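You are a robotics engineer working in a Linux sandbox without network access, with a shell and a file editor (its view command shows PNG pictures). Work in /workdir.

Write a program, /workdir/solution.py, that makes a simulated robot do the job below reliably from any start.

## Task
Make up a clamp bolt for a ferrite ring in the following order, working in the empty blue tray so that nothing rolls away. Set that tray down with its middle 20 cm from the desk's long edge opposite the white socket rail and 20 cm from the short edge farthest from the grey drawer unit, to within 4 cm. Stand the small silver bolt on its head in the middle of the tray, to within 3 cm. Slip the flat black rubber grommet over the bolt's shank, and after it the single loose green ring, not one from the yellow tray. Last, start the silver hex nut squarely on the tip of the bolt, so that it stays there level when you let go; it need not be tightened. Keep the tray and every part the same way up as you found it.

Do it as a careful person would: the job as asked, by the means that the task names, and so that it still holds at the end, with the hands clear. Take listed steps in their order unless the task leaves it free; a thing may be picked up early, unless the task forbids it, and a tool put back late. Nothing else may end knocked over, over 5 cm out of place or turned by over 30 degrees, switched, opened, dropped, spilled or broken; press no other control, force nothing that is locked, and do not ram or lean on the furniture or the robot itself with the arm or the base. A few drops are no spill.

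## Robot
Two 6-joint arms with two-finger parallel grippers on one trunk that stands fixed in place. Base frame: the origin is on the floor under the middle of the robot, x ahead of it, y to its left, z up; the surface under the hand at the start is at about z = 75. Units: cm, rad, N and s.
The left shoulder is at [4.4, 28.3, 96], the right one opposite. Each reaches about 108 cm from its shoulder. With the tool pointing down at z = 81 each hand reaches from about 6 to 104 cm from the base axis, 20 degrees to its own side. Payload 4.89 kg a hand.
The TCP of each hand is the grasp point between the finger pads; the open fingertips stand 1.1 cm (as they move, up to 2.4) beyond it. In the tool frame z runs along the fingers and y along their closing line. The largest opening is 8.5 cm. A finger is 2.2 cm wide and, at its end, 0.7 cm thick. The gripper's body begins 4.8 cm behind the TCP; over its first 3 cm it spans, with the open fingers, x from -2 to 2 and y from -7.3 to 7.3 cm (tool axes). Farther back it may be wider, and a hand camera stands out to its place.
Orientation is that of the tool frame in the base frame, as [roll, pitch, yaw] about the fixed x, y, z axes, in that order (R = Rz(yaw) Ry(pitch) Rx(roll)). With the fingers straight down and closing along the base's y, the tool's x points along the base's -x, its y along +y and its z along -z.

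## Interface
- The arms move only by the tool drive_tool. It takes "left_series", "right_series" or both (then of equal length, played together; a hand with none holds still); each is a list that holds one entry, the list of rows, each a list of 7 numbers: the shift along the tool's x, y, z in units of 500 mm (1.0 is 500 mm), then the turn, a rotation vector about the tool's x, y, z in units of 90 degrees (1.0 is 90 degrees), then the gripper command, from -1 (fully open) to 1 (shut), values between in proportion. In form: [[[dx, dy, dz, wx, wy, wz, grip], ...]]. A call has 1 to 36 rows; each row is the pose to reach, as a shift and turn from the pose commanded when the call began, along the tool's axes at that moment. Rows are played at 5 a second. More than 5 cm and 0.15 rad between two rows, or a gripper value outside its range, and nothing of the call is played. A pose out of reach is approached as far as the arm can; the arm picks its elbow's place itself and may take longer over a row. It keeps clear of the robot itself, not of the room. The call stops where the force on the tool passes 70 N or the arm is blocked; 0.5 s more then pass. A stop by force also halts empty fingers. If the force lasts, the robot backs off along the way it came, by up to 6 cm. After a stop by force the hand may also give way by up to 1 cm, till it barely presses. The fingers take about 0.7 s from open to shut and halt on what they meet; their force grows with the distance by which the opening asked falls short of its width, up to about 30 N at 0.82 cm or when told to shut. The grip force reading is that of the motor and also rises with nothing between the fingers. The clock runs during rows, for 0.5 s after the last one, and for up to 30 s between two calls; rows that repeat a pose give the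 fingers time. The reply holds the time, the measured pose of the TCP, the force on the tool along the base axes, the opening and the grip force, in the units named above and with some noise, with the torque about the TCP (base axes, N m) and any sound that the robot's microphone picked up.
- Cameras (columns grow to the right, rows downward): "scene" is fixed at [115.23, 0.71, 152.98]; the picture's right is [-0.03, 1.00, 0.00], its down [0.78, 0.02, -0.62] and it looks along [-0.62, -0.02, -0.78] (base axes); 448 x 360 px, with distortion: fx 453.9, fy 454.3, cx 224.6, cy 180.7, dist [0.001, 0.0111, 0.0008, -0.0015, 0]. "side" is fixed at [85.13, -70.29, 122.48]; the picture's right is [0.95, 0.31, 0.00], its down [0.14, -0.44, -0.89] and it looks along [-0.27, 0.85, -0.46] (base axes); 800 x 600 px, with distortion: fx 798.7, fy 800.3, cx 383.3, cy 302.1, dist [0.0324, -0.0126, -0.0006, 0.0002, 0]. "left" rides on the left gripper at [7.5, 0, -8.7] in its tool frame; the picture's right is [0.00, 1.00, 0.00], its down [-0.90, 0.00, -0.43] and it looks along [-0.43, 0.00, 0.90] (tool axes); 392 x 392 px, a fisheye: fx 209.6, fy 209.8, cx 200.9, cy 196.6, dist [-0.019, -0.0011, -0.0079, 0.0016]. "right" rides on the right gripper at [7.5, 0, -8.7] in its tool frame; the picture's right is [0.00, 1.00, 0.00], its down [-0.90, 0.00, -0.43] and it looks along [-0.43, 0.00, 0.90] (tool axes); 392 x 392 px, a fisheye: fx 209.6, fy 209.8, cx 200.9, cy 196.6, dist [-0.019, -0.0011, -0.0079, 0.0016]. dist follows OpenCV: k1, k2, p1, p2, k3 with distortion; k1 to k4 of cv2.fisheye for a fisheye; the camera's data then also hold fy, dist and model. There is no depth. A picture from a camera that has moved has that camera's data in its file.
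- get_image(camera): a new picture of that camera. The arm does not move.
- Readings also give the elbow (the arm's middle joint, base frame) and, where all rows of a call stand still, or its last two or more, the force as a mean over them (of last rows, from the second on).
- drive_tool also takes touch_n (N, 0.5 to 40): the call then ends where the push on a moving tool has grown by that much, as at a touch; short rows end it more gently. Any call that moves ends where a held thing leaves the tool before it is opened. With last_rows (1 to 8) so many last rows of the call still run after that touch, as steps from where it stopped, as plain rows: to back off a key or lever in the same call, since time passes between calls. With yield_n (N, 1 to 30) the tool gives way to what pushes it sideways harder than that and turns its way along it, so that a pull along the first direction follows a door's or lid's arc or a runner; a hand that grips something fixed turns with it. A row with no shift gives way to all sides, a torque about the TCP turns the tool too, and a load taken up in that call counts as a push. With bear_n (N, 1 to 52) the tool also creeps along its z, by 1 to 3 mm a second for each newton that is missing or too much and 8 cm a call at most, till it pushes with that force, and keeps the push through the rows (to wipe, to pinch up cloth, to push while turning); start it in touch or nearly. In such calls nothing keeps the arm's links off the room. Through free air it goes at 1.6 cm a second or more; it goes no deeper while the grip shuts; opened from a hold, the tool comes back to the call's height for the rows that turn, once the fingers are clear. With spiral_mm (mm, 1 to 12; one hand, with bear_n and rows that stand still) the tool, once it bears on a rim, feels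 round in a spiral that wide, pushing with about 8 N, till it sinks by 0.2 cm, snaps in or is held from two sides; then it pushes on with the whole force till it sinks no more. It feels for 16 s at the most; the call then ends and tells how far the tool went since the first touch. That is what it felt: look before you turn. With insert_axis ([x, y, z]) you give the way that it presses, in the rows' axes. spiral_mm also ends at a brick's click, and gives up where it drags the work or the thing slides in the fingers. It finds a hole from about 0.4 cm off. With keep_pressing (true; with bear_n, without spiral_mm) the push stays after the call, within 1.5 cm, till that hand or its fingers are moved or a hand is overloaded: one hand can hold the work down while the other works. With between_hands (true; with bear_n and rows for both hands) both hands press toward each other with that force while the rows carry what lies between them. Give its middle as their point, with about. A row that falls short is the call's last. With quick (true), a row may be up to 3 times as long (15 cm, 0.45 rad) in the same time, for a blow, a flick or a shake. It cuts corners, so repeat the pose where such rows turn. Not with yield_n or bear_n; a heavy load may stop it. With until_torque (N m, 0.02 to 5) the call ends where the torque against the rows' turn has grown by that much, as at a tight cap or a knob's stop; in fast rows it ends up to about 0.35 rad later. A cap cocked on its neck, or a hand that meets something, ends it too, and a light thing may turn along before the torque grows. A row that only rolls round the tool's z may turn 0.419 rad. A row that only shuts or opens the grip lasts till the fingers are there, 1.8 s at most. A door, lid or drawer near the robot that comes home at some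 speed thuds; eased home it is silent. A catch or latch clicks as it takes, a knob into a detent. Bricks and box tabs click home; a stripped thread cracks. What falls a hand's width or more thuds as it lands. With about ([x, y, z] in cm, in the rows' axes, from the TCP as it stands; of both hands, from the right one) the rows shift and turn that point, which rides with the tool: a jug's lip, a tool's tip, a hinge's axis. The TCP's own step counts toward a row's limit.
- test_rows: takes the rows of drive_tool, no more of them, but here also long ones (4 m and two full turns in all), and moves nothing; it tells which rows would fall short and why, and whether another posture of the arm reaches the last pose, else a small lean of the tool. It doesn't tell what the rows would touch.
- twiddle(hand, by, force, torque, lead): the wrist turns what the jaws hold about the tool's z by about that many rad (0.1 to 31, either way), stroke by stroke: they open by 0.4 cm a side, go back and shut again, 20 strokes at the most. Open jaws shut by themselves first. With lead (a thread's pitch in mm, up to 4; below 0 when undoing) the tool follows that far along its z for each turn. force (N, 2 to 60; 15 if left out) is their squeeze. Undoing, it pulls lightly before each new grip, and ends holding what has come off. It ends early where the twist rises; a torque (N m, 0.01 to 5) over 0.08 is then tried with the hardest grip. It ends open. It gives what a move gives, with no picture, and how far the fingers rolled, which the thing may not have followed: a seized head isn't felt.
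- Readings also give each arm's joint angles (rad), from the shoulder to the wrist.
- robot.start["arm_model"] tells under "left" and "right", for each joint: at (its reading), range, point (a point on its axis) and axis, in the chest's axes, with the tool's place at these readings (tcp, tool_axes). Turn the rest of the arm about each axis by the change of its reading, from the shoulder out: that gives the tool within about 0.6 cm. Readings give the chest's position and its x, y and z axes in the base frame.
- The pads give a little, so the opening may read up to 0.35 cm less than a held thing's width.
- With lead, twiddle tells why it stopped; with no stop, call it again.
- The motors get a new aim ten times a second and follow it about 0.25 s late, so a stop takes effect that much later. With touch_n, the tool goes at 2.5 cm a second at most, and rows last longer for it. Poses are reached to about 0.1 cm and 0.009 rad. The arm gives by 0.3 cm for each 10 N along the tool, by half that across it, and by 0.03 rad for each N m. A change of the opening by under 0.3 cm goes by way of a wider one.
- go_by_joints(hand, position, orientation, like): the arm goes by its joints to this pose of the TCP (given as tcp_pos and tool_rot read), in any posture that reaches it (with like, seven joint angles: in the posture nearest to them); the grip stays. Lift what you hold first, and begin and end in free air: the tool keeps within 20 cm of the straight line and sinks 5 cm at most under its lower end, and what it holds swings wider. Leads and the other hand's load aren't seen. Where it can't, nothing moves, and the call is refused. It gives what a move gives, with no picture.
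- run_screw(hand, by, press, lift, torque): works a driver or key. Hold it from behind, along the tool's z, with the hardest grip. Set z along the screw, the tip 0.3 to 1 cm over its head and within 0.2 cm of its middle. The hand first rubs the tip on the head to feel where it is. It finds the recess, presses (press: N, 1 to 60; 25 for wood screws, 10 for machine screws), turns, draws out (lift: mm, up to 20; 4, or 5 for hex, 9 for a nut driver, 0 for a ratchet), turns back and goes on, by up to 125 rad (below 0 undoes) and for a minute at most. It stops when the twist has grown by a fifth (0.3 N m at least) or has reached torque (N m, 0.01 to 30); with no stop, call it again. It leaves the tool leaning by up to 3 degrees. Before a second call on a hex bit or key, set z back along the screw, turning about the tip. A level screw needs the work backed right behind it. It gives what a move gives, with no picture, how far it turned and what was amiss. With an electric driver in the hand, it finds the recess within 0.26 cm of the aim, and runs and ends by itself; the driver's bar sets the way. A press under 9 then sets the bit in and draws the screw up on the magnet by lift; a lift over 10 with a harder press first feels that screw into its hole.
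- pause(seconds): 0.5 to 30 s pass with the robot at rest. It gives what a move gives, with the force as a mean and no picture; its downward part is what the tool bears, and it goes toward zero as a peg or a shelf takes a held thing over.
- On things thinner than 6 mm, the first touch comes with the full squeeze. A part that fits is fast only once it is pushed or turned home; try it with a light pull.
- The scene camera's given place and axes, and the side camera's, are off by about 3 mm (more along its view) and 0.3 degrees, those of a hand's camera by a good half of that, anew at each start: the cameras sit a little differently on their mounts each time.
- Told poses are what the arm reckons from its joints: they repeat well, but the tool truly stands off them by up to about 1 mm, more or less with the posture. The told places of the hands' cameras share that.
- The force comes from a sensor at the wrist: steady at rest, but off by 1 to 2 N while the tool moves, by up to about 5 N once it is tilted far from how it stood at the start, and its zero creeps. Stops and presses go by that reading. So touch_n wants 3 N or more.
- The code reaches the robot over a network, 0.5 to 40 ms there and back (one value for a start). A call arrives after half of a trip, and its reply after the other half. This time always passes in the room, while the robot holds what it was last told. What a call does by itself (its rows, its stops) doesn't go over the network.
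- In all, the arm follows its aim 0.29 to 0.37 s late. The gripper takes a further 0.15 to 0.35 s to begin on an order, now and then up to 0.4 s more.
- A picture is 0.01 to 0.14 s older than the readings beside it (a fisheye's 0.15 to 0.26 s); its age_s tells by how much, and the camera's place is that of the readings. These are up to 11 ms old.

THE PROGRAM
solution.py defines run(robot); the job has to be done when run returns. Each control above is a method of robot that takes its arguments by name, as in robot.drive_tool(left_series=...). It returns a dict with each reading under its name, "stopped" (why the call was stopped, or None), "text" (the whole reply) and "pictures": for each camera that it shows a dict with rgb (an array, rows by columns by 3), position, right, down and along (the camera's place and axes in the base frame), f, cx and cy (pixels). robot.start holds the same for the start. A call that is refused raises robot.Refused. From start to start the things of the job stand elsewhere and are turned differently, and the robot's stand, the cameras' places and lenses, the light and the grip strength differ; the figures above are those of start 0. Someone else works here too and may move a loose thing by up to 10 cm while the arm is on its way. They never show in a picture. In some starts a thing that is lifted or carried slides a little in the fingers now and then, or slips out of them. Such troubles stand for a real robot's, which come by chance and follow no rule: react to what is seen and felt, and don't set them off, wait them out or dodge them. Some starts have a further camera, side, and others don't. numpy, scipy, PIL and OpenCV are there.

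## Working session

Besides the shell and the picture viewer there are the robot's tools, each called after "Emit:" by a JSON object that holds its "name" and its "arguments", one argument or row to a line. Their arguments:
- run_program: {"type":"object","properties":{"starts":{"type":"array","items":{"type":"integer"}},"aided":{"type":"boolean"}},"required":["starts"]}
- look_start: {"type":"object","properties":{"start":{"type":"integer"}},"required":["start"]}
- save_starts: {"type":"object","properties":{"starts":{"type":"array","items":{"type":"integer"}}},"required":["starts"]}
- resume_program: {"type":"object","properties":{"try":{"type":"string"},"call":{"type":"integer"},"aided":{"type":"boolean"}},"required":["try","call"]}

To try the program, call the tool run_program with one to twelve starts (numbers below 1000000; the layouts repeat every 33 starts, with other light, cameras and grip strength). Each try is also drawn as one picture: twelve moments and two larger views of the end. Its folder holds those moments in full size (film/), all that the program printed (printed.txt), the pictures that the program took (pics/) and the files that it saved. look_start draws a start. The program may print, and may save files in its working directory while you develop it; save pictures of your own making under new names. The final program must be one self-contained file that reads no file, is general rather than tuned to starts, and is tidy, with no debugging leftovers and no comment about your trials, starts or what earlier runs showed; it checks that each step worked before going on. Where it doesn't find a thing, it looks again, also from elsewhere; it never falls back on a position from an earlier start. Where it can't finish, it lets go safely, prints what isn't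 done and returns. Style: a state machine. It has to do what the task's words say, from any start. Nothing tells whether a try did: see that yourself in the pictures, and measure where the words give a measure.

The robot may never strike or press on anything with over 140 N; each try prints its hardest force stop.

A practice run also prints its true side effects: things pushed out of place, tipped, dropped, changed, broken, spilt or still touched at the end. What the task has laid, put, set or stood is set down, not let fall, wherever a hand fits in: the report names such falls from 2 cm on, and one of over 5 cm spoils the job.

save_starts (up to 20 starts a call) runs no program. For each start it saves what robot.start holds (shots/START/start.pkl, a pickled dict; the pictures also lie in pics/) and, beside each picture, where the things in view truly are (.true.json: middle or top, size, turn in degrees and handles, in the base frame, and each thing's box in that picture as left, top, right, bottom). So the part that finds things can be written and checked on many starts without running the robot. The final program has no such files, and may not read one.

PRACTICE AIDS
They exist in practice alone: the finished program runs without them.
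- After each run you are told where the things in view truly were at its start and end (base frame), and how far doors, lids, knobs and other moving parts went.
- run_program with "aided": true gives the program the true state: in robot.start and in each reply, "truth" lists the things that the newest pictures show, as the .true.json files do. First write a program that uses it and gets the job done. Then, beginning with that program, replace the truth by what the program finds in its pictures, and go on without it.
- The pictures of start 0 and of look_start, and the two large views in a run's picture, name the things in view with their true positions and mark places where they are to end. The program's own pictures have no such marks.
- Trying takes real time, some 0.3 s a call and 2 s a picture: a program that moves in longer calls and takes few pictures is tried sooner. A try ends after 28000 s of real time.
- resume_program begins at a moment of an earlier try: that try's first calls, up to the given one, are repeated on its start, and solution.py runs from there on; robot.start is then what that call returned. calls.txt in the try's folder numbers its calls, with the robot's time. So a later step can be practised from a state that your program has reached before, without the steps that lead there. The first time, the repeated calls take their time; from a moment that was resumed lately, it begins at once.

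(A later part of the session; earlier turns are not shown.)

```bash
cd /workdir && cat build.sh && wc -l src/*.py && awk 'length>120' src/*.py | head && cat src/a_head.py src/f_arm.py
```

```text
#!/bin/sh
cd /workdir
if [ "$1" = final ]; then cat src/*.py > solution.py; else cat src/*.py dev/rec.py $2 > solution.py; fi
python -m py_compile solution.py && wc -l solution.py
  123 src/a_head.py
   86 src/b_view.py
   54 src/c_spots.py
  278 src/d_match.py
   78 src/e_big.py
  187 src/f_arm.py
  607 src/g_job.py
 1413 total
"""Make up a clamp bolt in the blue tray: tray, bolt, grommet, ferrite ring, nut.

Things are found with the hand cameras by fitting their known shapes to the pictures.
Lengths are in cm and angles in rad, in the robot's base frame.
"""
from collections import Counter
from copy import copy
from dataclasses import dataclass, replace
from enum import Enum, auto
from itertools import product

import cv2
import numpy as np
from numpy.lib.stride_tricks import sliding_window_view
from scipy.optimize import least_squares
from scipy.spatial.transform import Rotation

DESK_Z = 75.0
DESK_SIZE = np.array([80.0, 160.0])
TRAY_GOAL = np.array([20.0, 20.0])  # from the desk's corner away from the rail and the drawers
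TRAY_HALF = np.array([7.5, 5.5])
TRAY_HEIGHT = 2.2
TRAY_SKIN = 0.2
TRAY_FLOOR = DESK_Z + TRAY_SKIN

FULL_OPENING = 8.5
FINGER_HALF = 1.1
FINGER_THICK = 1.3  # at the height of the tray's rim
HOVER = 3.4  # this far above the ground the fingers clear the tray's rim and the stack
CLEAR_Z = DESK_Z + 8.0  # with the TCP this high the open fingers clear the equipment within reach
LAST_RESORT = 100.0  # the cost of a pose that an arm barely reaches
RAISING_TILTS = -0.95, 0.5  # of the hand, as it takes up a fallen bolt and as it stands it on its head


@dataclass(frozen=True)
class Prism:
    """An upright piece of a part: round, six-sided, or a box that spans a stretch along the part's yaw."""

    sides: int
    radius: float  # half its width
    hole: float
    foot: float
    top: float
    span: tuple = (0.0, 0.0)

    def corners(self, yaw):
        around = 1.16 * self.radius * unit(yaw + np.arange(12) * np.pi / 6).T
        if self.sides == 4:
            around = turned(list(product(self.span, (-self.radius, self.radius))), yaw)
        return np.vstack([at(around, self.foot), at(around, self.top)])

    def outside(self, xy, yaw):
        """How far these points are outside its wall."""
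        if self.sides == 0:
            return np.hypot(xy[..., 0], xy[..., 1]) - self.radius
        if self.sides == 4:
            along, across = (xy @ np.float32(unit(yaw + a)) for a in (0, np.pi / 2))
            return np.maximum(np.maximum(self.span[0] - along, along - self.span[1]), np.abs(across) - self.radius)
        return np.max([np.abs(xy @ np.float32(unit(yaw + (k + 0.5) * np.pi / 3))) for k in range(3)], 0) - self.radius


SHAPES = {
    "bolt": (Prism(6, 0.5, 0.0, 0.0, 0.4), Prism(0, 0.3, 0.0, 0.4, 2.0)),
    "grommet": (Prism(0, 0.8, 0.41, 0.0, 0.5),),
    "ring": (Prism(0, 1.13, 0.73, 0.0, 1.0),),
    "nut": (Prism(6, 0.5, 0.26, 0.0, 0.5),),
    "spacer": (Prism(6, 0.4, 0.18, 0.0, 1.0),),
    "fallen bolt": (Prism(4, 0.52, 0.0, 0.25, 0.75, (-1.0, -0.6)), Prism(4, 0.33, 0.0, 0.75, 0.98, (-0.95, -0.55)),
                    Prism(4, 0.29, 0.0, 0.25, 0.5, (-0.6, 1.0)), Prism(4, 0.15, 0.0, 0.5, 0.66, (-0.6, 1.0))),
}
COLOURS = {"bolt": "silver", "grommet": "black", "ring": "green", "nut": "silver"}
LEAST_MATCH = {"bolt": 0.63, "grommet": 0.45, "ring": 0.45, "nut": 0.63, "spacer": 0.45, "fallen bolt": 0.7}
# How each is handled: (width between the pads, height of the fingertips above its foot, height of carrying).
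GRIPS = {
    "tray": (0.2, 0.8, 3.0),
    "bolt": (0.58, 0.6, 3.3),
    "grommet": (1.56, 0.12, 2.7),
    "ring": (2.35, 0.3, 3.0),
    "nut": (1.02, 0.12, 2.7),
    "fallen bolt": (1.08, 0.08, 2.9),
}
# The turns of the hand, in degrees, at which a part is gripped one after the other to centre it.
GRIP_TURNS = {"bolt": (0, 90), "grommet": (0, 90, 0), "ring": (0,), "nut": (0, 60, 120)}
# The finished stack from the bottom up, with the height of each foot above the tray's floor.
SEATS = {"bolt": 0.0, "grommet": 0.4, "ring": 0.9, "nut": 2.0}
LEAST_GAIN = 0.18  # a part is on the stack if it explains this share of what the stack without it leaves unexplained


class Setback(Exception):
    """A step did not work."""


def name_of(kind):
    return kind.split()[-1]


def wrap(angle, period=2 * np.pi):
    return (angle + period / 2) % period - period / 2


def unit(angle):
    return np.array([np.cos(angle), np.sin(angle)])


def turned(xy, angle):
    c, s = unit(angle)
    return np.asarray(xy) @ np.array([[c, s], [-s, c]])


def at(xy, z):
    xy = np.asarray(xy, float)
    return np.concatenate([xy, np.full(xy.shape[:-1] + (1,), z)], -1)


def apart(a, b):
    return float(np.linalg.norm(np.subtract(a, b)))


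def fingertip(opening):
    """How far the fingers reach beyond the TCP."""
    return np.interp(opening, [2.3, 3.5, 5.0, FULL_OPENING], [2.42, 2.32, 2.11, 1.1])


@dataclass(frozen=True)
class Pose:
    """The fingers point down and close across the heading; a tilt leans them along the heading."""

    pos: np.ndarray
    heading: float
    tilt: float = 0.0

    @property
    def axes(self):
        (c, s), (ct, st) = unit(self.heading), unit(self.tilt)
        return np.array([[-ct * c, -s, st * c], [-ct * s, c, st * s], [-st, 0.0, -ct]])

    def shifted(self, xy=(0.0, 0.0), z=0.0):
        return replace(self, pos=self.pos + at(xy, z))

    @staticmethod
    def putting(offset, place, heading, tilt=0.0):
        """The pose that puts a point, given in the tool frame, at a place."""
        return Pose(place - Pose(place, heading, tilt).axes @ offset, heading, tilt)

    @staticmethod
    def gripping(xy, z, heading, tilt, opening):
        """The pose that has the fingers around xy with their lowest, rounded, corner at z."""
        radius, side = 0.4, np.clip(tilt / 0.1, -1, 1)
        pose = Pose.putting([0.45 * side, 0, fingertip(opening) - radius], at(xy, z + radius), heading, tilt)
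        return pose.shifted(z=(FINGER_HALF - radius - 0.45) * abs(np.sin(tilt)))


def turn_between(axes, other):
    return Rotation.from_matrix(axes.T @ other).as_rotvec()


class Arm:
    """One arm with its gripper and its camera."""

    def __init__(self, robot, name):
        self.robot, self.name = robot, name
        model, chest = robot.start["arm_model"][name], np.array(robot.start["chest position"])
        point, axis = np.array(model["point"]), np.array(model["axis"])
        self.base = chest + point[0]
        self.length = sum(np.linalg.norm(np.cross(point[b] - point[a], axis[1])) for a, b in ((1, 3), (3, 4)))
        self.sidestep = (point[5] - point[0]) @ axis[1]
        self.link = abs((point[6] - point[5]) @ axis[5])
        self.hand = abs((model["tcp"] - point[5]) @ axis[6])
        self.asked = FULL_OPENING
        self.load = None  # the opening on the thing that is held
        self.bias = np.zeros(3)  # how far off its camera is told to be, in the tool frame
        self.read(robot.start)
        self.camera = self.in_hand(robot.start["pictures"][name]["position"])

    def read(self, reply, place=None, frame=None):
        """The arm scatters about its aim. Rows count from that aim, so the pose follows the readings only in part."""
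        self.tcp = np.array(reply[f"{self.name}_tcp_pos"], float)
        self.axes = Rotation.from_euler("xyz", reply[f"{self.name}_tool_rot"]).as_matrix()
        self.opening = reply[f"{self.name}_width"]
        if place is None or reply["stopped"] or apart(place, self.tcp) > 0.2:
            place, frame = self.tcp, self.axes
        self.frame = frame = frame @ Rotation.from_rotvec(0.3 * turn_between(frame, self.axes)).as_matrix()
        heading, tilt = np.arctan2(-frame[0, 1], frame[1, 1]), np.arctan2(-frame[2, 0], -frame[2, 2])
        self.pose = Pose(place + 0.3 * (self.tcp - place), heading, tilt)

    def in_hand(self, point):
        return (point - self.tcp) @ self.axes

    def wrist(self, pose):
        return pose.pos - self.hand * pose.axes[:, 2] - self.base

    def bearing(self, wrist):
        """The heading of the plane in which the arm bends."""
        return np.arctan2(wrist[1], wrist[0]) - np.arcsin(np.clip(self.sidestep / np.hypot(*wrist[:2]), -1, 1))

    def strain(self, pose):
        """How awkward a pose is for this arm: infinite if out of reach."""
        wrist, axes = self.wrist(pose), pose.axes
        c, s = unit(self.bearing(wrist))
        x, y, z = axes[:, 2]
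        link = np.array([-z * c, -z * s, x * c + y * s])
        link /= np.linalg.norm(link)
        stretch = apart(wrist, self.link * link + self.sidestep * np.array([-s, c, 0])) / self.length
        roll = abs(np.arctan2(axes[:, 1] @ link, -axes[:, 0] @ link))
        excess = max((stretch - 0.97) / 0.02, (roll - 2.8) / 0.12)  # 1 at the very end of the reach or of the roll
        if stretch < 0.3 or excess > 1:
            return np.inf
        return 0.5 * stretch + 0.03 * roll + (LAST_RESORT + 3 * excess) * (excess > 0)

    def can_roll(self, poses):
        """Whether the wrist gets from each of these headings to the next by the short way."""
        rolls = [wrap(p.heading - self.bearing(self.wrist(p))) for p in poses]
        return max(np.abs(rolls)) < 2.7 and np.all(np.abs(np.diff(rolls)) < np.pi)

    def path(self, ends, step):
        """Poses from one end to the other. The wrist goes straight and never rolls through its limit."""
        wrists = [self.wrist(p) for p in ends]
        rolls = [wrap(p.heading - self.bearing(w)) for p, w in zip(ends, wrists)]
        turn = abs(rolls[1] + self.bearing(wrists[1]) - rolls[0] - self.bearing(wrists[0]))
        lean = abs(ends[1].tilt - ends[0].tilt)
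        length = apart(*wrists) + self.hand * (lean + turn * max(abs(p.tilt) for p in ends))
        count = int(np.ceil(max(length / step, (np.hypot(turn, lean) + 0.3 * apart(*wrists) / 50) / 0.13, 1)))
        first, last = ([*w[:2], p.pos[2], r, p.tilt] for w, p, r in zip(wrists, ends, rolls))
        poses = []
        for *wrist, z, roll, tilt in np.linspace(first, last, count + 1)[1:]:
            heading = self.bearing(wrist) + roll
            poses.append(Pose(at(self.base[:2] + wrist + self.hand * np.sin(tilt) * unit(heading), z), heading, tilt))
        return poses

    def drive(self, places, frames=None, openings=None, **options):
        """Play these rows in one call; tells why the robot stopped it, if it did."""
        frames = frames or [self.frame] * len(places)
        openings = [self.asked] * len(places) if openings is None else openings
        self.asked = openings[-1]
        rows = np.array([
            [*(place - self.pose.pos) @ self.frame / 50, *turn_between(self.frame, frame) / (np.pi / 2),
             1 - 2 * opening / FULL_OPENING]
            for place, frame, opening in zip(places, frames, openings)]).tolist()
        try:
            reply = self.robot.drive_tool(**{f"{self.name}_series": [rows]}, **options)
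        except self.robot.Refused as refusal:
            raise Setback(f"the move was refused: {refusal}") from refusal
        self.read(reply, places[-1], frames[-1])
        lost = "left the tool" in str(reply["stopped"])
        if self.load and (lost or self.opening < self.load - min(0.25, 0.6 * self.load)):
            self.load = None
            raise Setback("the load slipped out of the fingers")
        return reply["stopped"]

    def move(self, goal, step=4.5, via=()):
        poses = [pose for ends in zip([self.pose, *via], [*via, goal]) for pose in self.path(ends, step)]
        for stretch in np.array_split(poses, np.ceil(len(poses) / 33)):
            rows = [*stretch, *[stretch[-1]] * 3]
            stopped = self.drive([p.pos for p in rows], [p.axes for p in rows])
            if stopped or apart(self.pose.pos, rows[-1].pos) > 1.0:
                raise Setback(f"the {self.name} arm did not get there: {stopped or 'out of reach'}")

    def travel(self, goal, opening=FULL_OPENING):
        """Take the empty hand somewhere, well above the things on the desk."""
        if self.pose.pos[2] < CLEAR_Z - 0.3:
            self.move(self.pose.shifted(z=CLEAR_Z + 1 - self.pose.pos[2]))
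        self.asked = opening
        if goal.pos[2] < CLEAR_Z - 0.3:
            self.move(goal.shifted(z=CLEAR_Z + 1 - goal.pos[2]))
        self.move(goal)

    def settle(self, goal, offset):
        """Come down to a pose again and again till a point of the load, given in the tool frame, is right in place."""
        for attempt in range(8):
            if attempt:
                self.move(goal.shifted(z=0.3))
            self.move(goal)
            if apart((self.tcp + self.axes @ offset)[:2], (goal.pos + goal.axes @ offset)[:2]) < 0.03:
                return

    def lower(self, z, beyond=0.6):
        """Go slowly straight down to a height, and a little beyond, till something is touched.
        Returns how far above that height the touch was, or None if there was none."""
        height = np.inf
        for _ in range(4):
            depth = self.pose.pos[2] - z + beyond
            depths = np.linspace(0, depth, int(np.clip(depth / 0.06, 1, 36)) + 1)[1:]
            if not self.drive([self.pose.shifted(z=-d).pos for d in depths], touch_n=4):
                return None
            before, height = height, self.tcp[2] - z
            if height < 0.2 or before - height < 0.1:
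                break
        return height

    def close(self, width):
        """Grip a thing of about this width; tells whether that is what the fingers met.
        They close by small steps, as a light part would jump and sit askew if they struck it."""
        steps = np.arange(max(width - 0.6, 0.0), self.asked - 0.3, 0.33)[::-1]
        openings = np.append(np.repeat(steps, 4), [steps[-1]] * 4)[-36:]
        self.drive([self.pose.pos] * len(openings), openings=openings)
        self.load = self.opening if max(width - 0.15, 0.1) < self.opening < width + 0.15 else None
        return self.load is not None

    def release(self, gap=1.0):
        self.asked, self.load = min(self.opening + gap, FULL_OPENING), None
        self.drive([self.pose.pos] * 7)

    def park(self):
        self.travel(Pose(np.array([45.0, 1.25 * self.base[1], DESK_Z + 23]), 0.0))

    def look(self):
        picture = self.robot.get_image(camera=self.name)["pictures"][self.name]
        return View(picture, self.tcp, self.axes, self.opening, self.bias)
```

```bash
cd /workdir && cat src/g_job.py
```

```text
HEADINGS = np.radians(np.arange(0, 360, 10))
TILTS = np.array([0.0, -0.1, 0.1, -0.2, 0.2, -0.3, 0.3, -0.4, 0.4, -0.5, 0.5, -0.6, -0.7, -0.8, -0.9])


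@dataclass(frozen=True)
class Grip:
    """A way to take hold of a thing."""

    arm: Arm
    heading: float
    width: float
    tilt: float = 0.0
    along: float = 0.0  # how far the fingers stand off the thing's middle, along the heading
    turns: tuple = (0.0,)  # the hand grips once at each of these turns from the heading

    @property
    def opening(self):
        return max(self.width, 1.0) + 1.2

    def pose(self, xy, z, opening, turn=0.0):
        return Pose.gripping(xy + self.along * unit(self.heading), z, self.heading + turn, self.tilt, opening)

    def poses(self, part):
        poses = [self.pose(part.xy, part.z, self.opening, turn) for turn in self.turns]
        return [*poses, poses[0].shifted(z=6)]

    def room(self, xy, obstacles):
        """The gap between the fingers and the nearest obstacle."""
        lean, gap = TRAY_HEIGHT * np.tan(self.tilt), np.inf
        for turn in np.unique(np.linspace(min(self.turns), max(self.turns), 7)):
            along, across = (turned(obstacles - xy, -self.heading - turn) - [self.along, 0]).T
            past = np.maximum(along - max(-lean, 0), -along - max(lean, 0)) - FINGER_HALF
            aside = np.maximum(np.abs(across) - self.opening / 2 - FINGER_THICK, self.width / 2 - np.abs(across))
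            gap = np.hypot(np.maximum(past, 0), np.maximum(aside, 0)).min(initial=gap)
        return gap

    def hindrance(self, xy, obstacles):
        """How much obstacles are in the way of the fingers and of the camera."""
        along, across = turned(obstacles - xy, -self.heading).T
        hidden = np.any((along > -2.2) & (along < 0) & (np.abs(across) < 0.8))
        room = self.room(xy, obstacles)
        return 2 * max(1.2 - room, 0) ** 2 + 3 * (room < 0.12) + hidden


def ways_to_grip(part):
    """The headings at which a part can be gripped, each with the width that the pads meet."""
    width = GRIPS[part.kind][0]
    if part.fallen:
        return [(part.yaw + k * np.pi / 2, 2.05 if k % 2 else width) for k in range(4)]
    if part.kind == "nut":  # flats first; a nut that is gripped askew turns itself square
        return [(part.yaw + (k + 0.5) * np.pi / 3, width) for k in range(6)]
    return [(heading, width) for heading in HEADINGS]


def tray_walls(tray):
    steps = np.linspace(-1, 1, 41)
    return tray.place((TRAY_HALF - TRAY_SKIN / 2) * [p for s in steps for p in ((s, -1), (s, 1), (-1, s), (1, s))])


def without_tray(view, tray):
    return view.without(np.vstack([at(tray_walls(tray), DESK_Z + rise) for rise in (0, TRAY_HEIGHT)]))


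@dataclass(frozen=True)
class Hold:
    """Something in the fingers."""

    kind: str
    offset: np.ndarray  # the middle of its foot, in the tool frame
    turn: float = 0.0  # its yaw from the hand's heading


class State(Enum):
    FIND_DESK = auto()
    SURVEY = auto()
    SET_TRAY = auto()
    STAND_BOLT = auto()
    ADD_GROMMET = auto()
    ADD_RING = auto()
    START_NUT = auto()
    TAKE_OFF_NUT = auto()
    INSPECT = auto()
    LET_GO = auto()
    DONE = auto()
    GIVE_UP = auto()


MIDDLE = [(0.0, 0.0)]
ASIDE = [(way * x, 0.0) for way in (-1, 1) for x in (3.7, 3.9, 4.1, 4.3)]  # places in the tray beside the stack
BUILD = [State.STAND_BOLT, State.ADD_GROMMET, State.ADD_RING, State.START_NUT, State.DONE]


class Job:
    """The state machine. Each state's method returns the next state; a Setback leads to LET_GO."""

    TRIES = 20  # of each state
    SCANS = 15  # of the whole desk

    def __init__(self, robot):
        self.arms = [Arm(robot, "right"), Arm(robot, "left")]
        self.arm = None  # the one at work
        self.tries = Counter()
        self.scans = 0
        self.corner = None
        self.tray = None  # while it stands at its goal
        self.tray_leads = []
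        self.spots = []
        self.whereabouts = {}  # where each kind of part was last seen or left
        self.dead_ends = {kind: [] for kind in SEATS}  # where each was looked for in vain
        self.stack = []
        self.fitter = None  # the arm that builds the stack
        self.axis = None  # the bolt's place
        self.hold = None
        self.misses = []  # poses in which something didn't work
        self.mishaps = []  # places where something may have been dropped or knocked over

    def run(self):
        handlers = {
            State.FIND_DESK: self.find_desk,
            State.SURVEY: self.survey,
            State.SET_TRAY: self.set_tray,
            State.STAND_BOLT: self.stand_bolt,
            State.ADD_GROMMET: lambda: self.mount("grommet"),
            State.ADD_RING: lambda: self.mount("ring"),
            State.START_NUT: lambda: self.mount("nut"),
            State.TAKE_OFF_NUT: self.take_off_nut,
            State.INSPECT: self.inspect,
            State.LET_GO: self.let_go,
        }
        state = State.FIND_DESK
        while state in handlers:
            self.tries[state] += 1
            tries = self.TRIES * (5 if state in (State.INSPECT, State.LET_GO) else 1)
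            if self.tries[state] > tries or self.scans > self.SCANS:
                print(f"Giving up at {state.name}.")
                state = State.GIVE_UP
                break
            try:
                state = handlers[state]()
            except Setback as setback:
                print(f"{state.name}: {setback}")
                state = State.LET_GO
        self.finish(state)

    # Places

    def on_desk(self, xy):
        local = self.corner.local(xy)
        return np.all((local > 0) & (local < DESK_SIZE), -1)

    def in_tray(self, xy, inset=0.3):
        return np.all(np.abs(self.tray.local(xy)) < TRAY_HALF - inset, -1)

    def level(self, xy):
        return TRAY_FLOOR if self.tray and self.in_tray(xy, 0.0) else DESK_Z

    def within_reach(self, xy):
        return min(apart(xy, arm.base[:2]) for arm in self.arms) < 108

    def fixtures(self):
        """The outlines of the tray and of the stack."""
        return np.vstack([tray_walls(self.tray), *(part.corners[:, :2] for part in self.stack)])

    def use(self, arm):
        if arm is not self.arm:
            for other in [self.arm] if self.arm else self.arms:
                if other is not arm:
                    other.park()
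            self.arm = arm

    def easiest(self, options, needed=True):
        """Of options (cost, arm, poses, result), the result of the cheapest whose poses are all within reach.
        What hasn't worked from one side is rather tried from another."""
        best, choice = np.inf if needed else LAST_RESORT - 10, None
        for cost, arm, poses, result in options:
            cost += 0.1 * (arm is not self.arm)
            if cost < best:
                heading, xy = poses[0].heading, poses[0].pos[:2]
                cost += max(arm.strain(p) for p in poses) + 0.02 * abs(wrap(heading - arm.pose.heading))
                missed = [miss.heading for miss in self.misses if apart(xy, miss.pos[:2]) < 5]
                cost += 0.25 * sum(abs(wrap(heading - h)) < 0.6 for h in missed)
                if cost < best:
                    best, choice = cost, result
        if needed and choice is None:
            raise Setback("no hand can get at it")
        return choice

    # Looking

    def look_at(self, xy, distance, slants, headings=HEADINGS):
        """A picture in which this place is at one of these slants from the way that the fingers point."""
        def options():
            for tilt, slant, heading, arm in product(TILTS, slants, headings, self.arms):
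                ray = np.array([-np.sin(slant), 0, np.cos(slant)])
                pose = Pose.putting(arm.camera + distance * ray, at(xy, DESK_Z), heading, tilt)
                ray = pose.axes @ ray  # the hand draws back along it if it would be too low
                pose = replace(pose, pos=pose.pos + ray / ray[2] * max(CLEAR_Z - pose.pos[2], 0))
                yield abs(tilt) + 0.7 * max(tilt, 0) + 0.3 * (slant < 0), arm, [pose], (arm, pose)

        arm, pose = self.easiest(options())
        self.use(arm)
        arm.travel(pose)
        return arm.look()

    def look_closely(self, xy):
        """A picture that shows a place a little from the side, and not from behind the tray's wall or the stack."""
        near = [point - xy for point in self.fixtures() if apart(point, xy) < 2.5]
        if near:
            return self.look_at(xy, 17, [0.35], np.arctan2(*np.mean(near, 0)[::-1]) + np.linspace(-0.5, 0.5, 5))
        return self.look_at(xy, 17, [0.35, -0.27])

    def uncluttered(self, view, z, loose=None):
        """A view of loose parts on this level, with the tray or the stack painted over."""
        if z == DESK_Z:
            return without_tray(view, self.tray)
        return view.without(np.vstack([part.corners for part in self.stack]), loose) if self.stack else view

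    def spots_in(self, view):
        """The spots in a view, and the obstacles on the desk."""
        if not self.tray:
            return find_spots(view, self.on_desk)
        outside, obstacles = find_spots(self.uncluttered(view, DESK_Z), self.on_desk)
        inside, _ = find_spots(self.uncluttered(view, TRAY_FLOOR), self.in_tray)
        spots = [s for s in outside if not self.in_tray(s.xy)] + [replace(s, colour=None) for s in inside]
        return spots, obstacles[~self.in_tray(obstacles, -2.5)]  # the tray's shadow is no obstacle

    def scan(self, shift=0.0):
        """Look over all of the desk that is within reach."""
        self.spots, self.tray_leads = [], []
        self.scans += 1
        for row, across in enumerate(np.arange(12.0, DESK_SIZE[0], 20) + shift):
            for along in (np.arange(12.0, DESK_SIZE[1], 21) + shift)[::-1 if row % 2 else 1]:
                xy = self.corner.place([across, along])
                if self.within_reach(xy):
                    view = self.look_at(xy, 28, [0.15])
                    self.spots += self.spots_in(view)[0]
                    self.tray_leads += [(area, frame.xy) for area, frame, _ in blue_patches(view)
                                        if 20 < area < 200 and self.on_desk(frame.xy)]

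    def leads(self, kind, least):
        """Places to look for a part: where it was last, and then the clearest spots of its colour."""
        tried = [self.whereabouts[kind]] if kind in self.whereabouts else []
        yield from tried
        for _ in range(7):
            spots = [s for s in self.spots if s.colour in (COLOURS[kind], None) and self.within_reach(s.xy)
                     and all(apart(s.xy, xy) > 1.2 for xy in tried)]
            scores = [(s.weight / 100 + sum(sorted(t.weight for t in spots if apart(s.xy, t.xy) < 1.3)[-2:]) / 2)
                      * 0.7 ** sum(apart(s.xy, xy) < 1.5 for xy in self.dead_ends[kind]) for s in spots]
            if max(scores, default=0.0) < least:
                return
            tried.append(spots[np.argmax(scores)].xy)
            yield tried[-1]

    def locate(self, kind):
        """The loose part of this kind and the obstacles around it, from a close look."""
        for least, shift in ((0.55, 0.0), (0.3, 9.0), (0.05, None)):
            for xy in self.leads(kind, least):
                view = self.look_closely(xy)
                spots, obstacles = self.spots_in(view)
                self.spots = [s for s in self.spots if apart(s.xy, xy) > 2.5]
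                self.spots += [replace(s, weight=1.5 * s.weight) for s in spots if apart(s.xy, xy) < 13]
                seed = min((s.xy for s in spots if apart(s.xy, xy) < 2.0), key=lambda p: apart(p, xy), default=xy)
                z = self.level(seed)
                likely = ["spacer", *list(SEATS)[len(self.stack):]] if z == DESK_Z else [kind]
                if kind == "bolt" and (z == TRAY_FLOOR or any(apart(seed, place) < 15 for place in self.mishaps)):
                    likely.append("fallen bolt")
                part = identify(self.uncluttered(view, z, Part(kind, seed, z)), seed, z, likely)
                if part and name_of(part.kind) == kind and all(apart(part.xy, p.xy) > 0.7 for p in self.stack):
                    self.whereabouts[kind] = part.xy
                    distances = np.linalg.norm(obstacles - part.xy, axis=1)
                    size = np.linalg.norm(part.corners[:, :2] - part.xy, axis=1).max()
                    obstacles = obstacles[(distances > size + 1.2) & (distances < 9) & (z == DESK_Z)]
                    return part, np.vstack([obstacles, self.fixtures()])
                self.misses.append(self.arm.pose)
                self.dead_ends[kind].append(xy)
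            if shift is not None:
                self.scan(shift)
        raise Setback(f"the {kind} is nowhere to be seen")

    def locate_tray(self):
        for shift in (9.0, None):
            for _, xy in sorted(self.tray_leads, key=lambda lead: -lead[0])[:3]:
                for _ in range(2):
                    view = self.look_at(xy, 25, [0.1])
                    tray, patches = find_tray(view), blue_patches(view)
                    if tray:
                        self.tray_leads = [(np.inf, tray.xy)]
                        return tray, view
                    self.misses.append(self.arm.pose)
                    xy = patches[0][1].xy if patches else xy
            if shift is not None:
                self.scan(shift)
        raise Setback("the tray is nowhere to be seen")

    def measure(self, part):
        """Where a loose part, or the bolt of the stack, stands now, by a new picture from where the hand is."""
        view = self.arm.look()
        if self.stack and part is self.stack[0]:
            parts = self.stack
        else:
            view, parts = self.uncluttered(view, part.z, part), [part]
        found = refine(view, search(view, parts, 0.7))[0]
        turned_away = part.fallen and abs(wrap(found.yaw - part.yaw, np.pi)) > 0.5
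        if turned_away or found.match < (0.4 if colour_suits(view, found) else 0.7):
            raise Setback(f"the {part.kind} is no longer where it was")
        return found

    def opposite_views(self, xy, headings):
        """Two pictures of a place from opposite sides, so that the camera's error cancels."""
        place, arm = at(xy, DESK_Z + 5.2), self.fitter
        heading = self.easiest((0, arm, [Pose(place, h), Pose(place, h + np.pi)], h) for h in headings)
        self.use(arm)
        arm.travel(Pose(place, heading))
        first = arm.look()
        arm.move(Pose(place, heading + np.pi))
        return first, arm.look()

    def find_stack(self, view):
        """The stack as it stands now. It is looked for where it was, and then at each spot in the tray."""
        arm, ahead = self.fitter, np.cos(2 * HEADINGS) > 0.7
        others = [s.xy for s in find_spots(view, self.in_tray)[0] if apart(s.xy, self.axis) > 1.0]
        places = [self.axis, *sorted(others, key=lambda xy: apart(xy, self.axis))[:3]]
        for headings, xy in product((HEADINGS[ahead], HEADINGS[ahead] + np.pi / 2), places):
            stack, parallax = read_stack(self.opposite_views(xy, headings), xy, 0.8 if arm.bias.any() else 1.3)
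            if 0 < len(stack) < 3:
                arm.bias = arm.bias + (0.5 if arm.bias.any() else 1.0) * at(parallax / 2, 0) @ arm.axes
            if stack:
                return stack
        return []

    # Handling

    def any_grip(self, part, obstacles):
        """The easiest grip on a part, with upright fingers if they reach that far."""
        stances = [(tilt, 0.0) for tilt in TILTS] + [(0.0, way * d) for way in (-1, 1) for d in (0.35, 0.6, 0.85)]
        ways, fixtures = ways_to_grip(part), self.fixtures()
        if self.in_tray(part.xy, -2.0) and not self.in_tray(part.xy, 2.0):  # the fingers may have to follow a wall
            square = self.tray.yaw + np.arange(4) * np.pi / 2
            ways += {(s, width) for s, (heading, width) in product(square, ways) if abs(wrap(s - heading)) < 0.55}
        grips = (Grip(arm, heading, width, tilt, along)
                 for (tilt, along), (heading, width), arm in product(stances, ways, self.arms))
        return self.easiest(
            (0.7 * (g.tilt != 0) + abs(g.tilt) + max(g.tilt, 0) + 1.5 * g.along**2 + 0.3 * g.width
             + g.hindrance(part.xy, obstacles), g.arm, g.poses(part), g)
            for g in grips if g.room(part.xy, fixtures) > 0.1)

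    def centring_grip(self, part, obstacles):
        """Upright grips of the fitter from different sides, which leave a part right between the fingers.
        None where they are out of reach or have no room."""
        grips = (Grip(self.fitter, heading, width, turns=tuple(way * np.radians(GRIP_TURNS[part.kind])))
                 for (heading, width), way in product(ways_to_grip(part), (1, -1)))
        return self.easiest(((g.hindrance(part.xy, obstacles), g.arm, g.poses(part), g) for g in grips
                             if g.room(part.xy, obstacles) > 0.2 and g.arm.can_roll(g.poses(part))), needed=False)

    def raising_grip(self, bolt):
        """The slanting grip on the shank of a bolt that lies in the tray, or None if there is no room for it."""
        grips = (Grip(arm, bolt.yaw, GRIPS["bolt"][0], RAISING_TILTS[0], 0.3) for arm in self.arms)
        return self.easiest(((0, g.arm, g.poses(bolt), g) for g in grips
                             if bolt.z == TRAY_FLOOR and g.room(bolt.xy, self.fixtures()) > 0.8), needed=False)

    def pick(self, part, grip, height=None):
        """Grip a part where it stands, with the fingertips this high above its foot. Returns its place."""
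        arm, height = grip.arm, height or GRIPS[part.kind][1]
        self.use(arm)
        arm.travel(grip.pose(part.xy, part.z + HOVER, grip.opening), grip.opening + 2.5)
        xy = self.measure(part).xy
        pose = grip.pose(xy, part.z, grip.opening)
        arm.asked = grip.opening
        arm.move(pose.shifted(z=2.6))
        ground = arm.lower(pose.pos[2])
        if ground is None or ground > 0.3:
            raise Setback(f"the fingers did not get down beside the {part.kind}")
        for turn in grip.turns:
            if arm.load:
                arm.release(grip.opening - grip.width)
            pose = grip.pose(xy, part.z + ground + height, grip.width, turn)
            arm.move(pose.shifted(z=0.3))
            arm.move(pose)
            if not arm.close(grip.width):
                self.whereabouts.pop(name_of(part.kind), None)
                raise Setback(f"the fingers closed on {arm.opening:.2f} cm, not on the {part.kind}")
            offset = arm.in_hand(at(xy, part.z + ground)) * [1, 0, 1]
            xy = (arm.tcp + arm.axes @ offset)[:2]
        self.spots = [s for s in self.spots if apart(s.xy, part.xy) > 2.0]
        self.hold = Hold(part.kind, offset, part.yaw - arm.pose.heading)
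        return xy

    def carry(self, xy, heading, tilt):
        """Lift the load just clear of the tray's rim and take it slowly to above a place.
        It enters the tray squarely and far from the corners, where it could not be got at if it fell."""
        arm, hold = self.arm, self.hold
        self.whereabouts[name_of(hold.kind)] = xy
        pose = Pose.putting(hold.offset, at(xy, DESK_Z + GRIPS[hold.kind][2]), heading, tilt)
        arm.move(arm.pose.shifted(z=max(pose.pos[2] - arm.pose.pos[2], 0.3)), 0.8)
        via = []
        if self.tray and not self.in_tray(arm.tcp[:2], 0.0):
            start, end = self.tray.local(arm.tcp[:2]), self.tray.local(xy)
            beyond = np.abs(start) - TRAY_HALF
            gate = np.where(beyond == beyond.max(), np.sign(start) * (TRAY_HALF + 2.5), end)
            via = [pose.shifted(self.tray.place(gate) - xy)]
        arm.move(pose, 1.2, [p for p in via if arm.strain(p) < LAST_RESORT])

    def lower_load(self, z):
        """Lower the load onto a level. Returns how far above that it came to bear."""
        arm = self.arm
        touch = arm.lower(z - (arm.axes @ self.hold.offset)[2])
        if touch is None:
            raise Setback(f"nothing bears the {self.hold.kind}")
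        return touch

    def leave(self):
        self.arm.release()
        self.hold = None
        self.arm.move(self.arm.pose.shifted(z=HOVER), 1.0)

    def put_in_tray(self, places, headings=HEADINGS, tilt=None):
        """Set the load down on the tray's floor, at whichever place leaves most room."""
        arm, hold, obstacles = self.arm, self.hold, self.fixtures()
        tilt = arm.pose.tilt if tilt is None else tilt

        def options():
            for xy, heading in product(self.tray.place(places), headings):
                pose = Pose.putting(hold.offset, at(xy, TRAY_FLOOR), heading, tilt)
                room = Grip(arm, heading, arm.opening, tilt, -hold.offset[0] * np.cos(tilt)).room(xy, obstacles)
                cost = 2 * max(1.2 - room, 0) ** 2 - np.linalg.norm(obstacles - xy, axis=1).min()
                yield cost + 0.1 * apart(xy, arm.tcp[:2]), arm, [pose, pose.shifted(z=HOVER)], (xy, heading)

        xy, heading = self.easiest(options())
        self.carry(xy, heading, tilt)
        self.lower_load(TRAY_FLOOR)
        self.leave()
        if hold.kind == "bolt":
            self.stack, self.axis = [Part("bolt", xy, TRAY_FLOOR)], xy

    def centre_bolt(self):
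        """Let the fingers centre the bolt, which tells its place more exactly than the camera can."""
        bolt = self.stack[0]
        grip = self.centring_grip(bolt, tray_walls(self.tray))
        if not grip:
            raise Setback("there is no room around the bolt")
        self.axis = self.pick(bolt, grip, 0.2 + SEATS[list(SEATS)[len(self.stack)]])
        self.stack = [replace(part, xy=self.axis) for part in self.stack]
        self.leave()

    # States

    def find_desk(self):
        for xy in ((50, -8), (45, 5), (45, -22), (62, -5), (35, -8)):
            self.corner = find_corner(self.look_at(xy, 29, [0.15], [0.0]))
            if self.corner:
                return State.SURVEY
        raise Setback("the desk's corner is nowhere to be seen")

    def survey(self):
        self.scan()
        return State.SET_TRAY

    def set_tray(self):
        goal, (width, height, _) = self.corner.place(TRAY_GOAL), GRIPS["tray"]
        goal_view = self.look_at(goal, 24, [0.1])
        tray, view = self.locate_tray()
        obstacles = np.vstack([find_spots(without_tray(v, tray), self.on_desk)[1] for v in (goal_view, view)])
        obstacles = obstacles[np.any(np.abs(tray.local(obstacles)) > TRAY_HALF + 1.5, -1)]

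        def grips():
            for tilt, side, along, flip, arm in product(TILTS, range(4), (0, -3, 3), (0, np.pi), self.arms):
                outward, wall = unit(side * np.pi / 2), side * np.pi / 2 + np.pi / 2
                xy = tray.place(outward * (TRAY_HALF - TRAY_SKIN / 2) + along * unit(wall))
                grip = Grip(arm, tray.yaw + wall + flip, width, tilt)
                pose = grip.pose(xy, DESK_Z + height, width)
                cost = abs(tilt) + 0.15 * apart(xy, tray.xy) + 2 * max(1.2 - grip.room(xy, obstacles), 0) ** 2
                yield cost, arm, [pose, pose.shifted(z=6)], (arm, pose)

        arm, pose = self.easiest(grips())
        offset = (at(tray.xy, DESK_Z) - pose.pos) @ pose.axes

        def places():
            near = obstacles[np.linalg.norm(obstacles - goal, axis=1) < 15]
            for shift, turn in product([(0, 0)] + [r * unit(a) for r in (1.1, 2.2) for a in HEADINGS[::3]], HEADINGS):
                place = Frame(goal + shift, tray.yaw + turn)
                room = np.linalg.norm(np.maximum(np.abs(place.local(near)) - TRAY_HALF, 0), axis=1).min(initial=9)
                there = Pose.putting(offset, at(place.xy, DESK_Z), pose.heading + turn, pose.tilt)
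                if room > 0.3:
                    cost = 0.2 * np.hypot(*shift) + 0.2 * max(3.5 - room, 0) ** 2
                    yield cost, arm, [there, there.shifted(z=6)], (place.xy, there.heading)

        xy, heading = self.easiest(places())
        self.use(arm)
        arm.travel(pose.shifted(z=2.5), 2.2)
        if not tray_is_there(arm.look(), tray):
            raise Setback("the tray is no longer where it was")
        if arm.lower(pose.pos[2], 0.0) is not None:
            raise Setback("the fingers did not get down astride the tray's wall")
        if not arm.close(width):
            raise Setback("the fingers missed the tray's wall")
        self.hold = Hold("tray", offset)
        self.tray_leads = [(np.inf, xy), (200, (tray.xy + xy) / 2), (199, tray.xy)]
        self.carry(xy, heading, pose.tilt)
        self.lower_load(DESK_Z)
        self.leave()
        return State.INSPECT

    def stand_bolt(self):
        """Stand the bolt in the middle of the tray. A fallen one is laid there first, and then raised."""
        bolt, obstacles = self.locate("bolt")
        raising = bolt.fallen and self.raising_grip(bolt)
        xy = self.pick(bolt, raising or self.any_grip(bolt, obstacles))
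        if not bolt.fallen:
            self.put_in_tray(MIDDLE)
        elif raising:
            self.hold = Hold("bolt", self.arm.in_hand(at(xy - unit(bolt.yaw), bolt.z + 0.5)))
            self.put_in_tray(MIDDLE, tilt=RAISING_TILTS[1])
        else:
            laid = replace(bolt, xy=self.tray.xy, z=TRAY_FLOOR)
            self.put_in_tray(MIDDLE, [h for h in HEADINGS if all(
                self.raising_grip(replace(laid, yaw=h + self.hold.turn + error)) for error in (-0.2, 0.2))])
        return State.INSPECT

    def mount(self, kind):
        """Put a part onto the bolt. One that can't be centred where it lies is brought to a clear place first."""
        part, obstacles = self.locate(kind)
        grip = self.centring_grip(part, obstacles)
        if not grip or apart(part.xy, self.axis) < 3.4:
            self.pick(part, self.any_grip(part, obstacles))
            self.put_in_tray(ASIDE)
            return State.INSPECT
        if kind != "nut":
            self.centre_bolt()
        self.pick(part, grip)
        arm, offset, over_tip = self.arm, self.hold.offset, at(self.axis, TRAY_FLOOR + SEATS["nut"] + 0.35)
        pose = self.easiest((0, arm, [p], p) for p in (Pose.putting(offset, over_tip, heading) for heading in HEADINGS))
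        self.carry(self.axis, pose.heading, 0.0)
        arm.settle(pose, offset)
        if not -0.25 < self.lower_load(TRAY_FLOOR + SEATS[kind]) < 0.8 * SHAPES[kind][0].top:
            raise Setback(f"the {kind} did not come down onto its seat")
        self.leave()
        return State.INSPECT

    def take_off_nut(self):
        """Lift off a nut that doesn't sit squarely, for another try."""
        nut, arm = self.stack.pop(), self.fitter
        grips = (Grip(arm, heading, width) for heading, width in ways_to_grip(nut))
        grip = self.easiest((abs(turned(nut.xy - self.axis, -g.heading)[1]), arm, g.poses(nut), g) for g in grips)
        pose = grip.pose(nut.xy, nut.z + 0.08, grip.width)
        arm.travel(pose.shifted(z=1.0), grip.opening)
        if arm.lower(pose.pos[2], 0.0) is not None or not arm.close(grip.width):
            self.stack.append(nut)
            raise Setback("the fingers missed the nut")
        self.hold = Hold("nut", arm.in_hand(at(nut.xy, nut.z)) * [1, 0, 1])
        self.put_in_tray(ASIDE)
        return State.INSPECT

    def inspect(self):
        """See how far the job has come."""
        self.tray = None
        tray, view = self.locate_tray()
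        if apart(self.corner.local(tray.xy), TRAY_GOAL) > 2.7:
            return State.SET_TRAY
        self.tray = tray
        self.fitter = self.fitter or min(self.arms, key=lambda arm: apart(arm.base[:2], tray.xy))
        if not self.stack:
            return State.STAND_BOLT
        before, self.stack = self.stack, self.find_stack(view)
        count = len(self.stack)
        if count == 4:  # the nut hides the bolt, which is where it was last seen unless the ring has moved too
            nut, shift = self.stack[3], self.stack[2].xy - before[:3][-1].xy
            self.axis = before[0].xy + shift * (np.linalg.norm(shift) > 0.25)
            self.stack[0] = replace(before[0], xy=self.axis)
            return State.DONE if nut.match > 0.5 and apart(nut.xy, self.axis) < 0.2 else State.TAKE_OFF_NUT
        if count:  # the camera overrules the fingers only where the two clearly differ
            shift = self.stack[0].xy - self.axis
            self.axis = self.axis + shift * np.interp(np.linalg.norm(shift), [0.12, 0.2], [0.2, 1.0])
        if count == 1 and apart(self.axis, tray.xy) > 1.2:
            self.stack = []
            self.whereabouts["bolt"] = self.axis
        return BUILD[len(self.stack)]

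    def let_go(self):
        """Set down whatever is held, clear of the stack, and take the hand away."""
        arm, hold = self.arm, self.hold
        self.misses.append(arm.pose)
        if arm.tcp[2] < CLEAR_Z - 1:
            self.mishaps.append(arm.tcp[:2])
        if hold and not arm.load:
            self.whereabouts[name_of(hold.kind)] = arm.tcp[:2]
        elif hold and self.stack and hold.kind in list(SEATS)[1:]:
            self.put_in_tray(ASIDE)
            return State.INSPECT
        elif hold:
            arm.lower(DESK_Z + 2.0)
        self.leave()
        return State.INSPECT if self.corner else State.FIND_DESK

    def finish(self, state):
        try:
            if self.arm.load:
                self.arm.lower(DESK_Z + 2.0)
                self.leave()
            self.arm.park()
        except Setback as setback:
            print(f"The hand could not be taken away: {setback}")
        if state is not State.DONE:
            print("Not done:", ", ".join(["tray", *SEATS][min(len(self.stack), 3) + 1 if self.tray else 0:]))


def run(robot):
    Job(robot).run()
```

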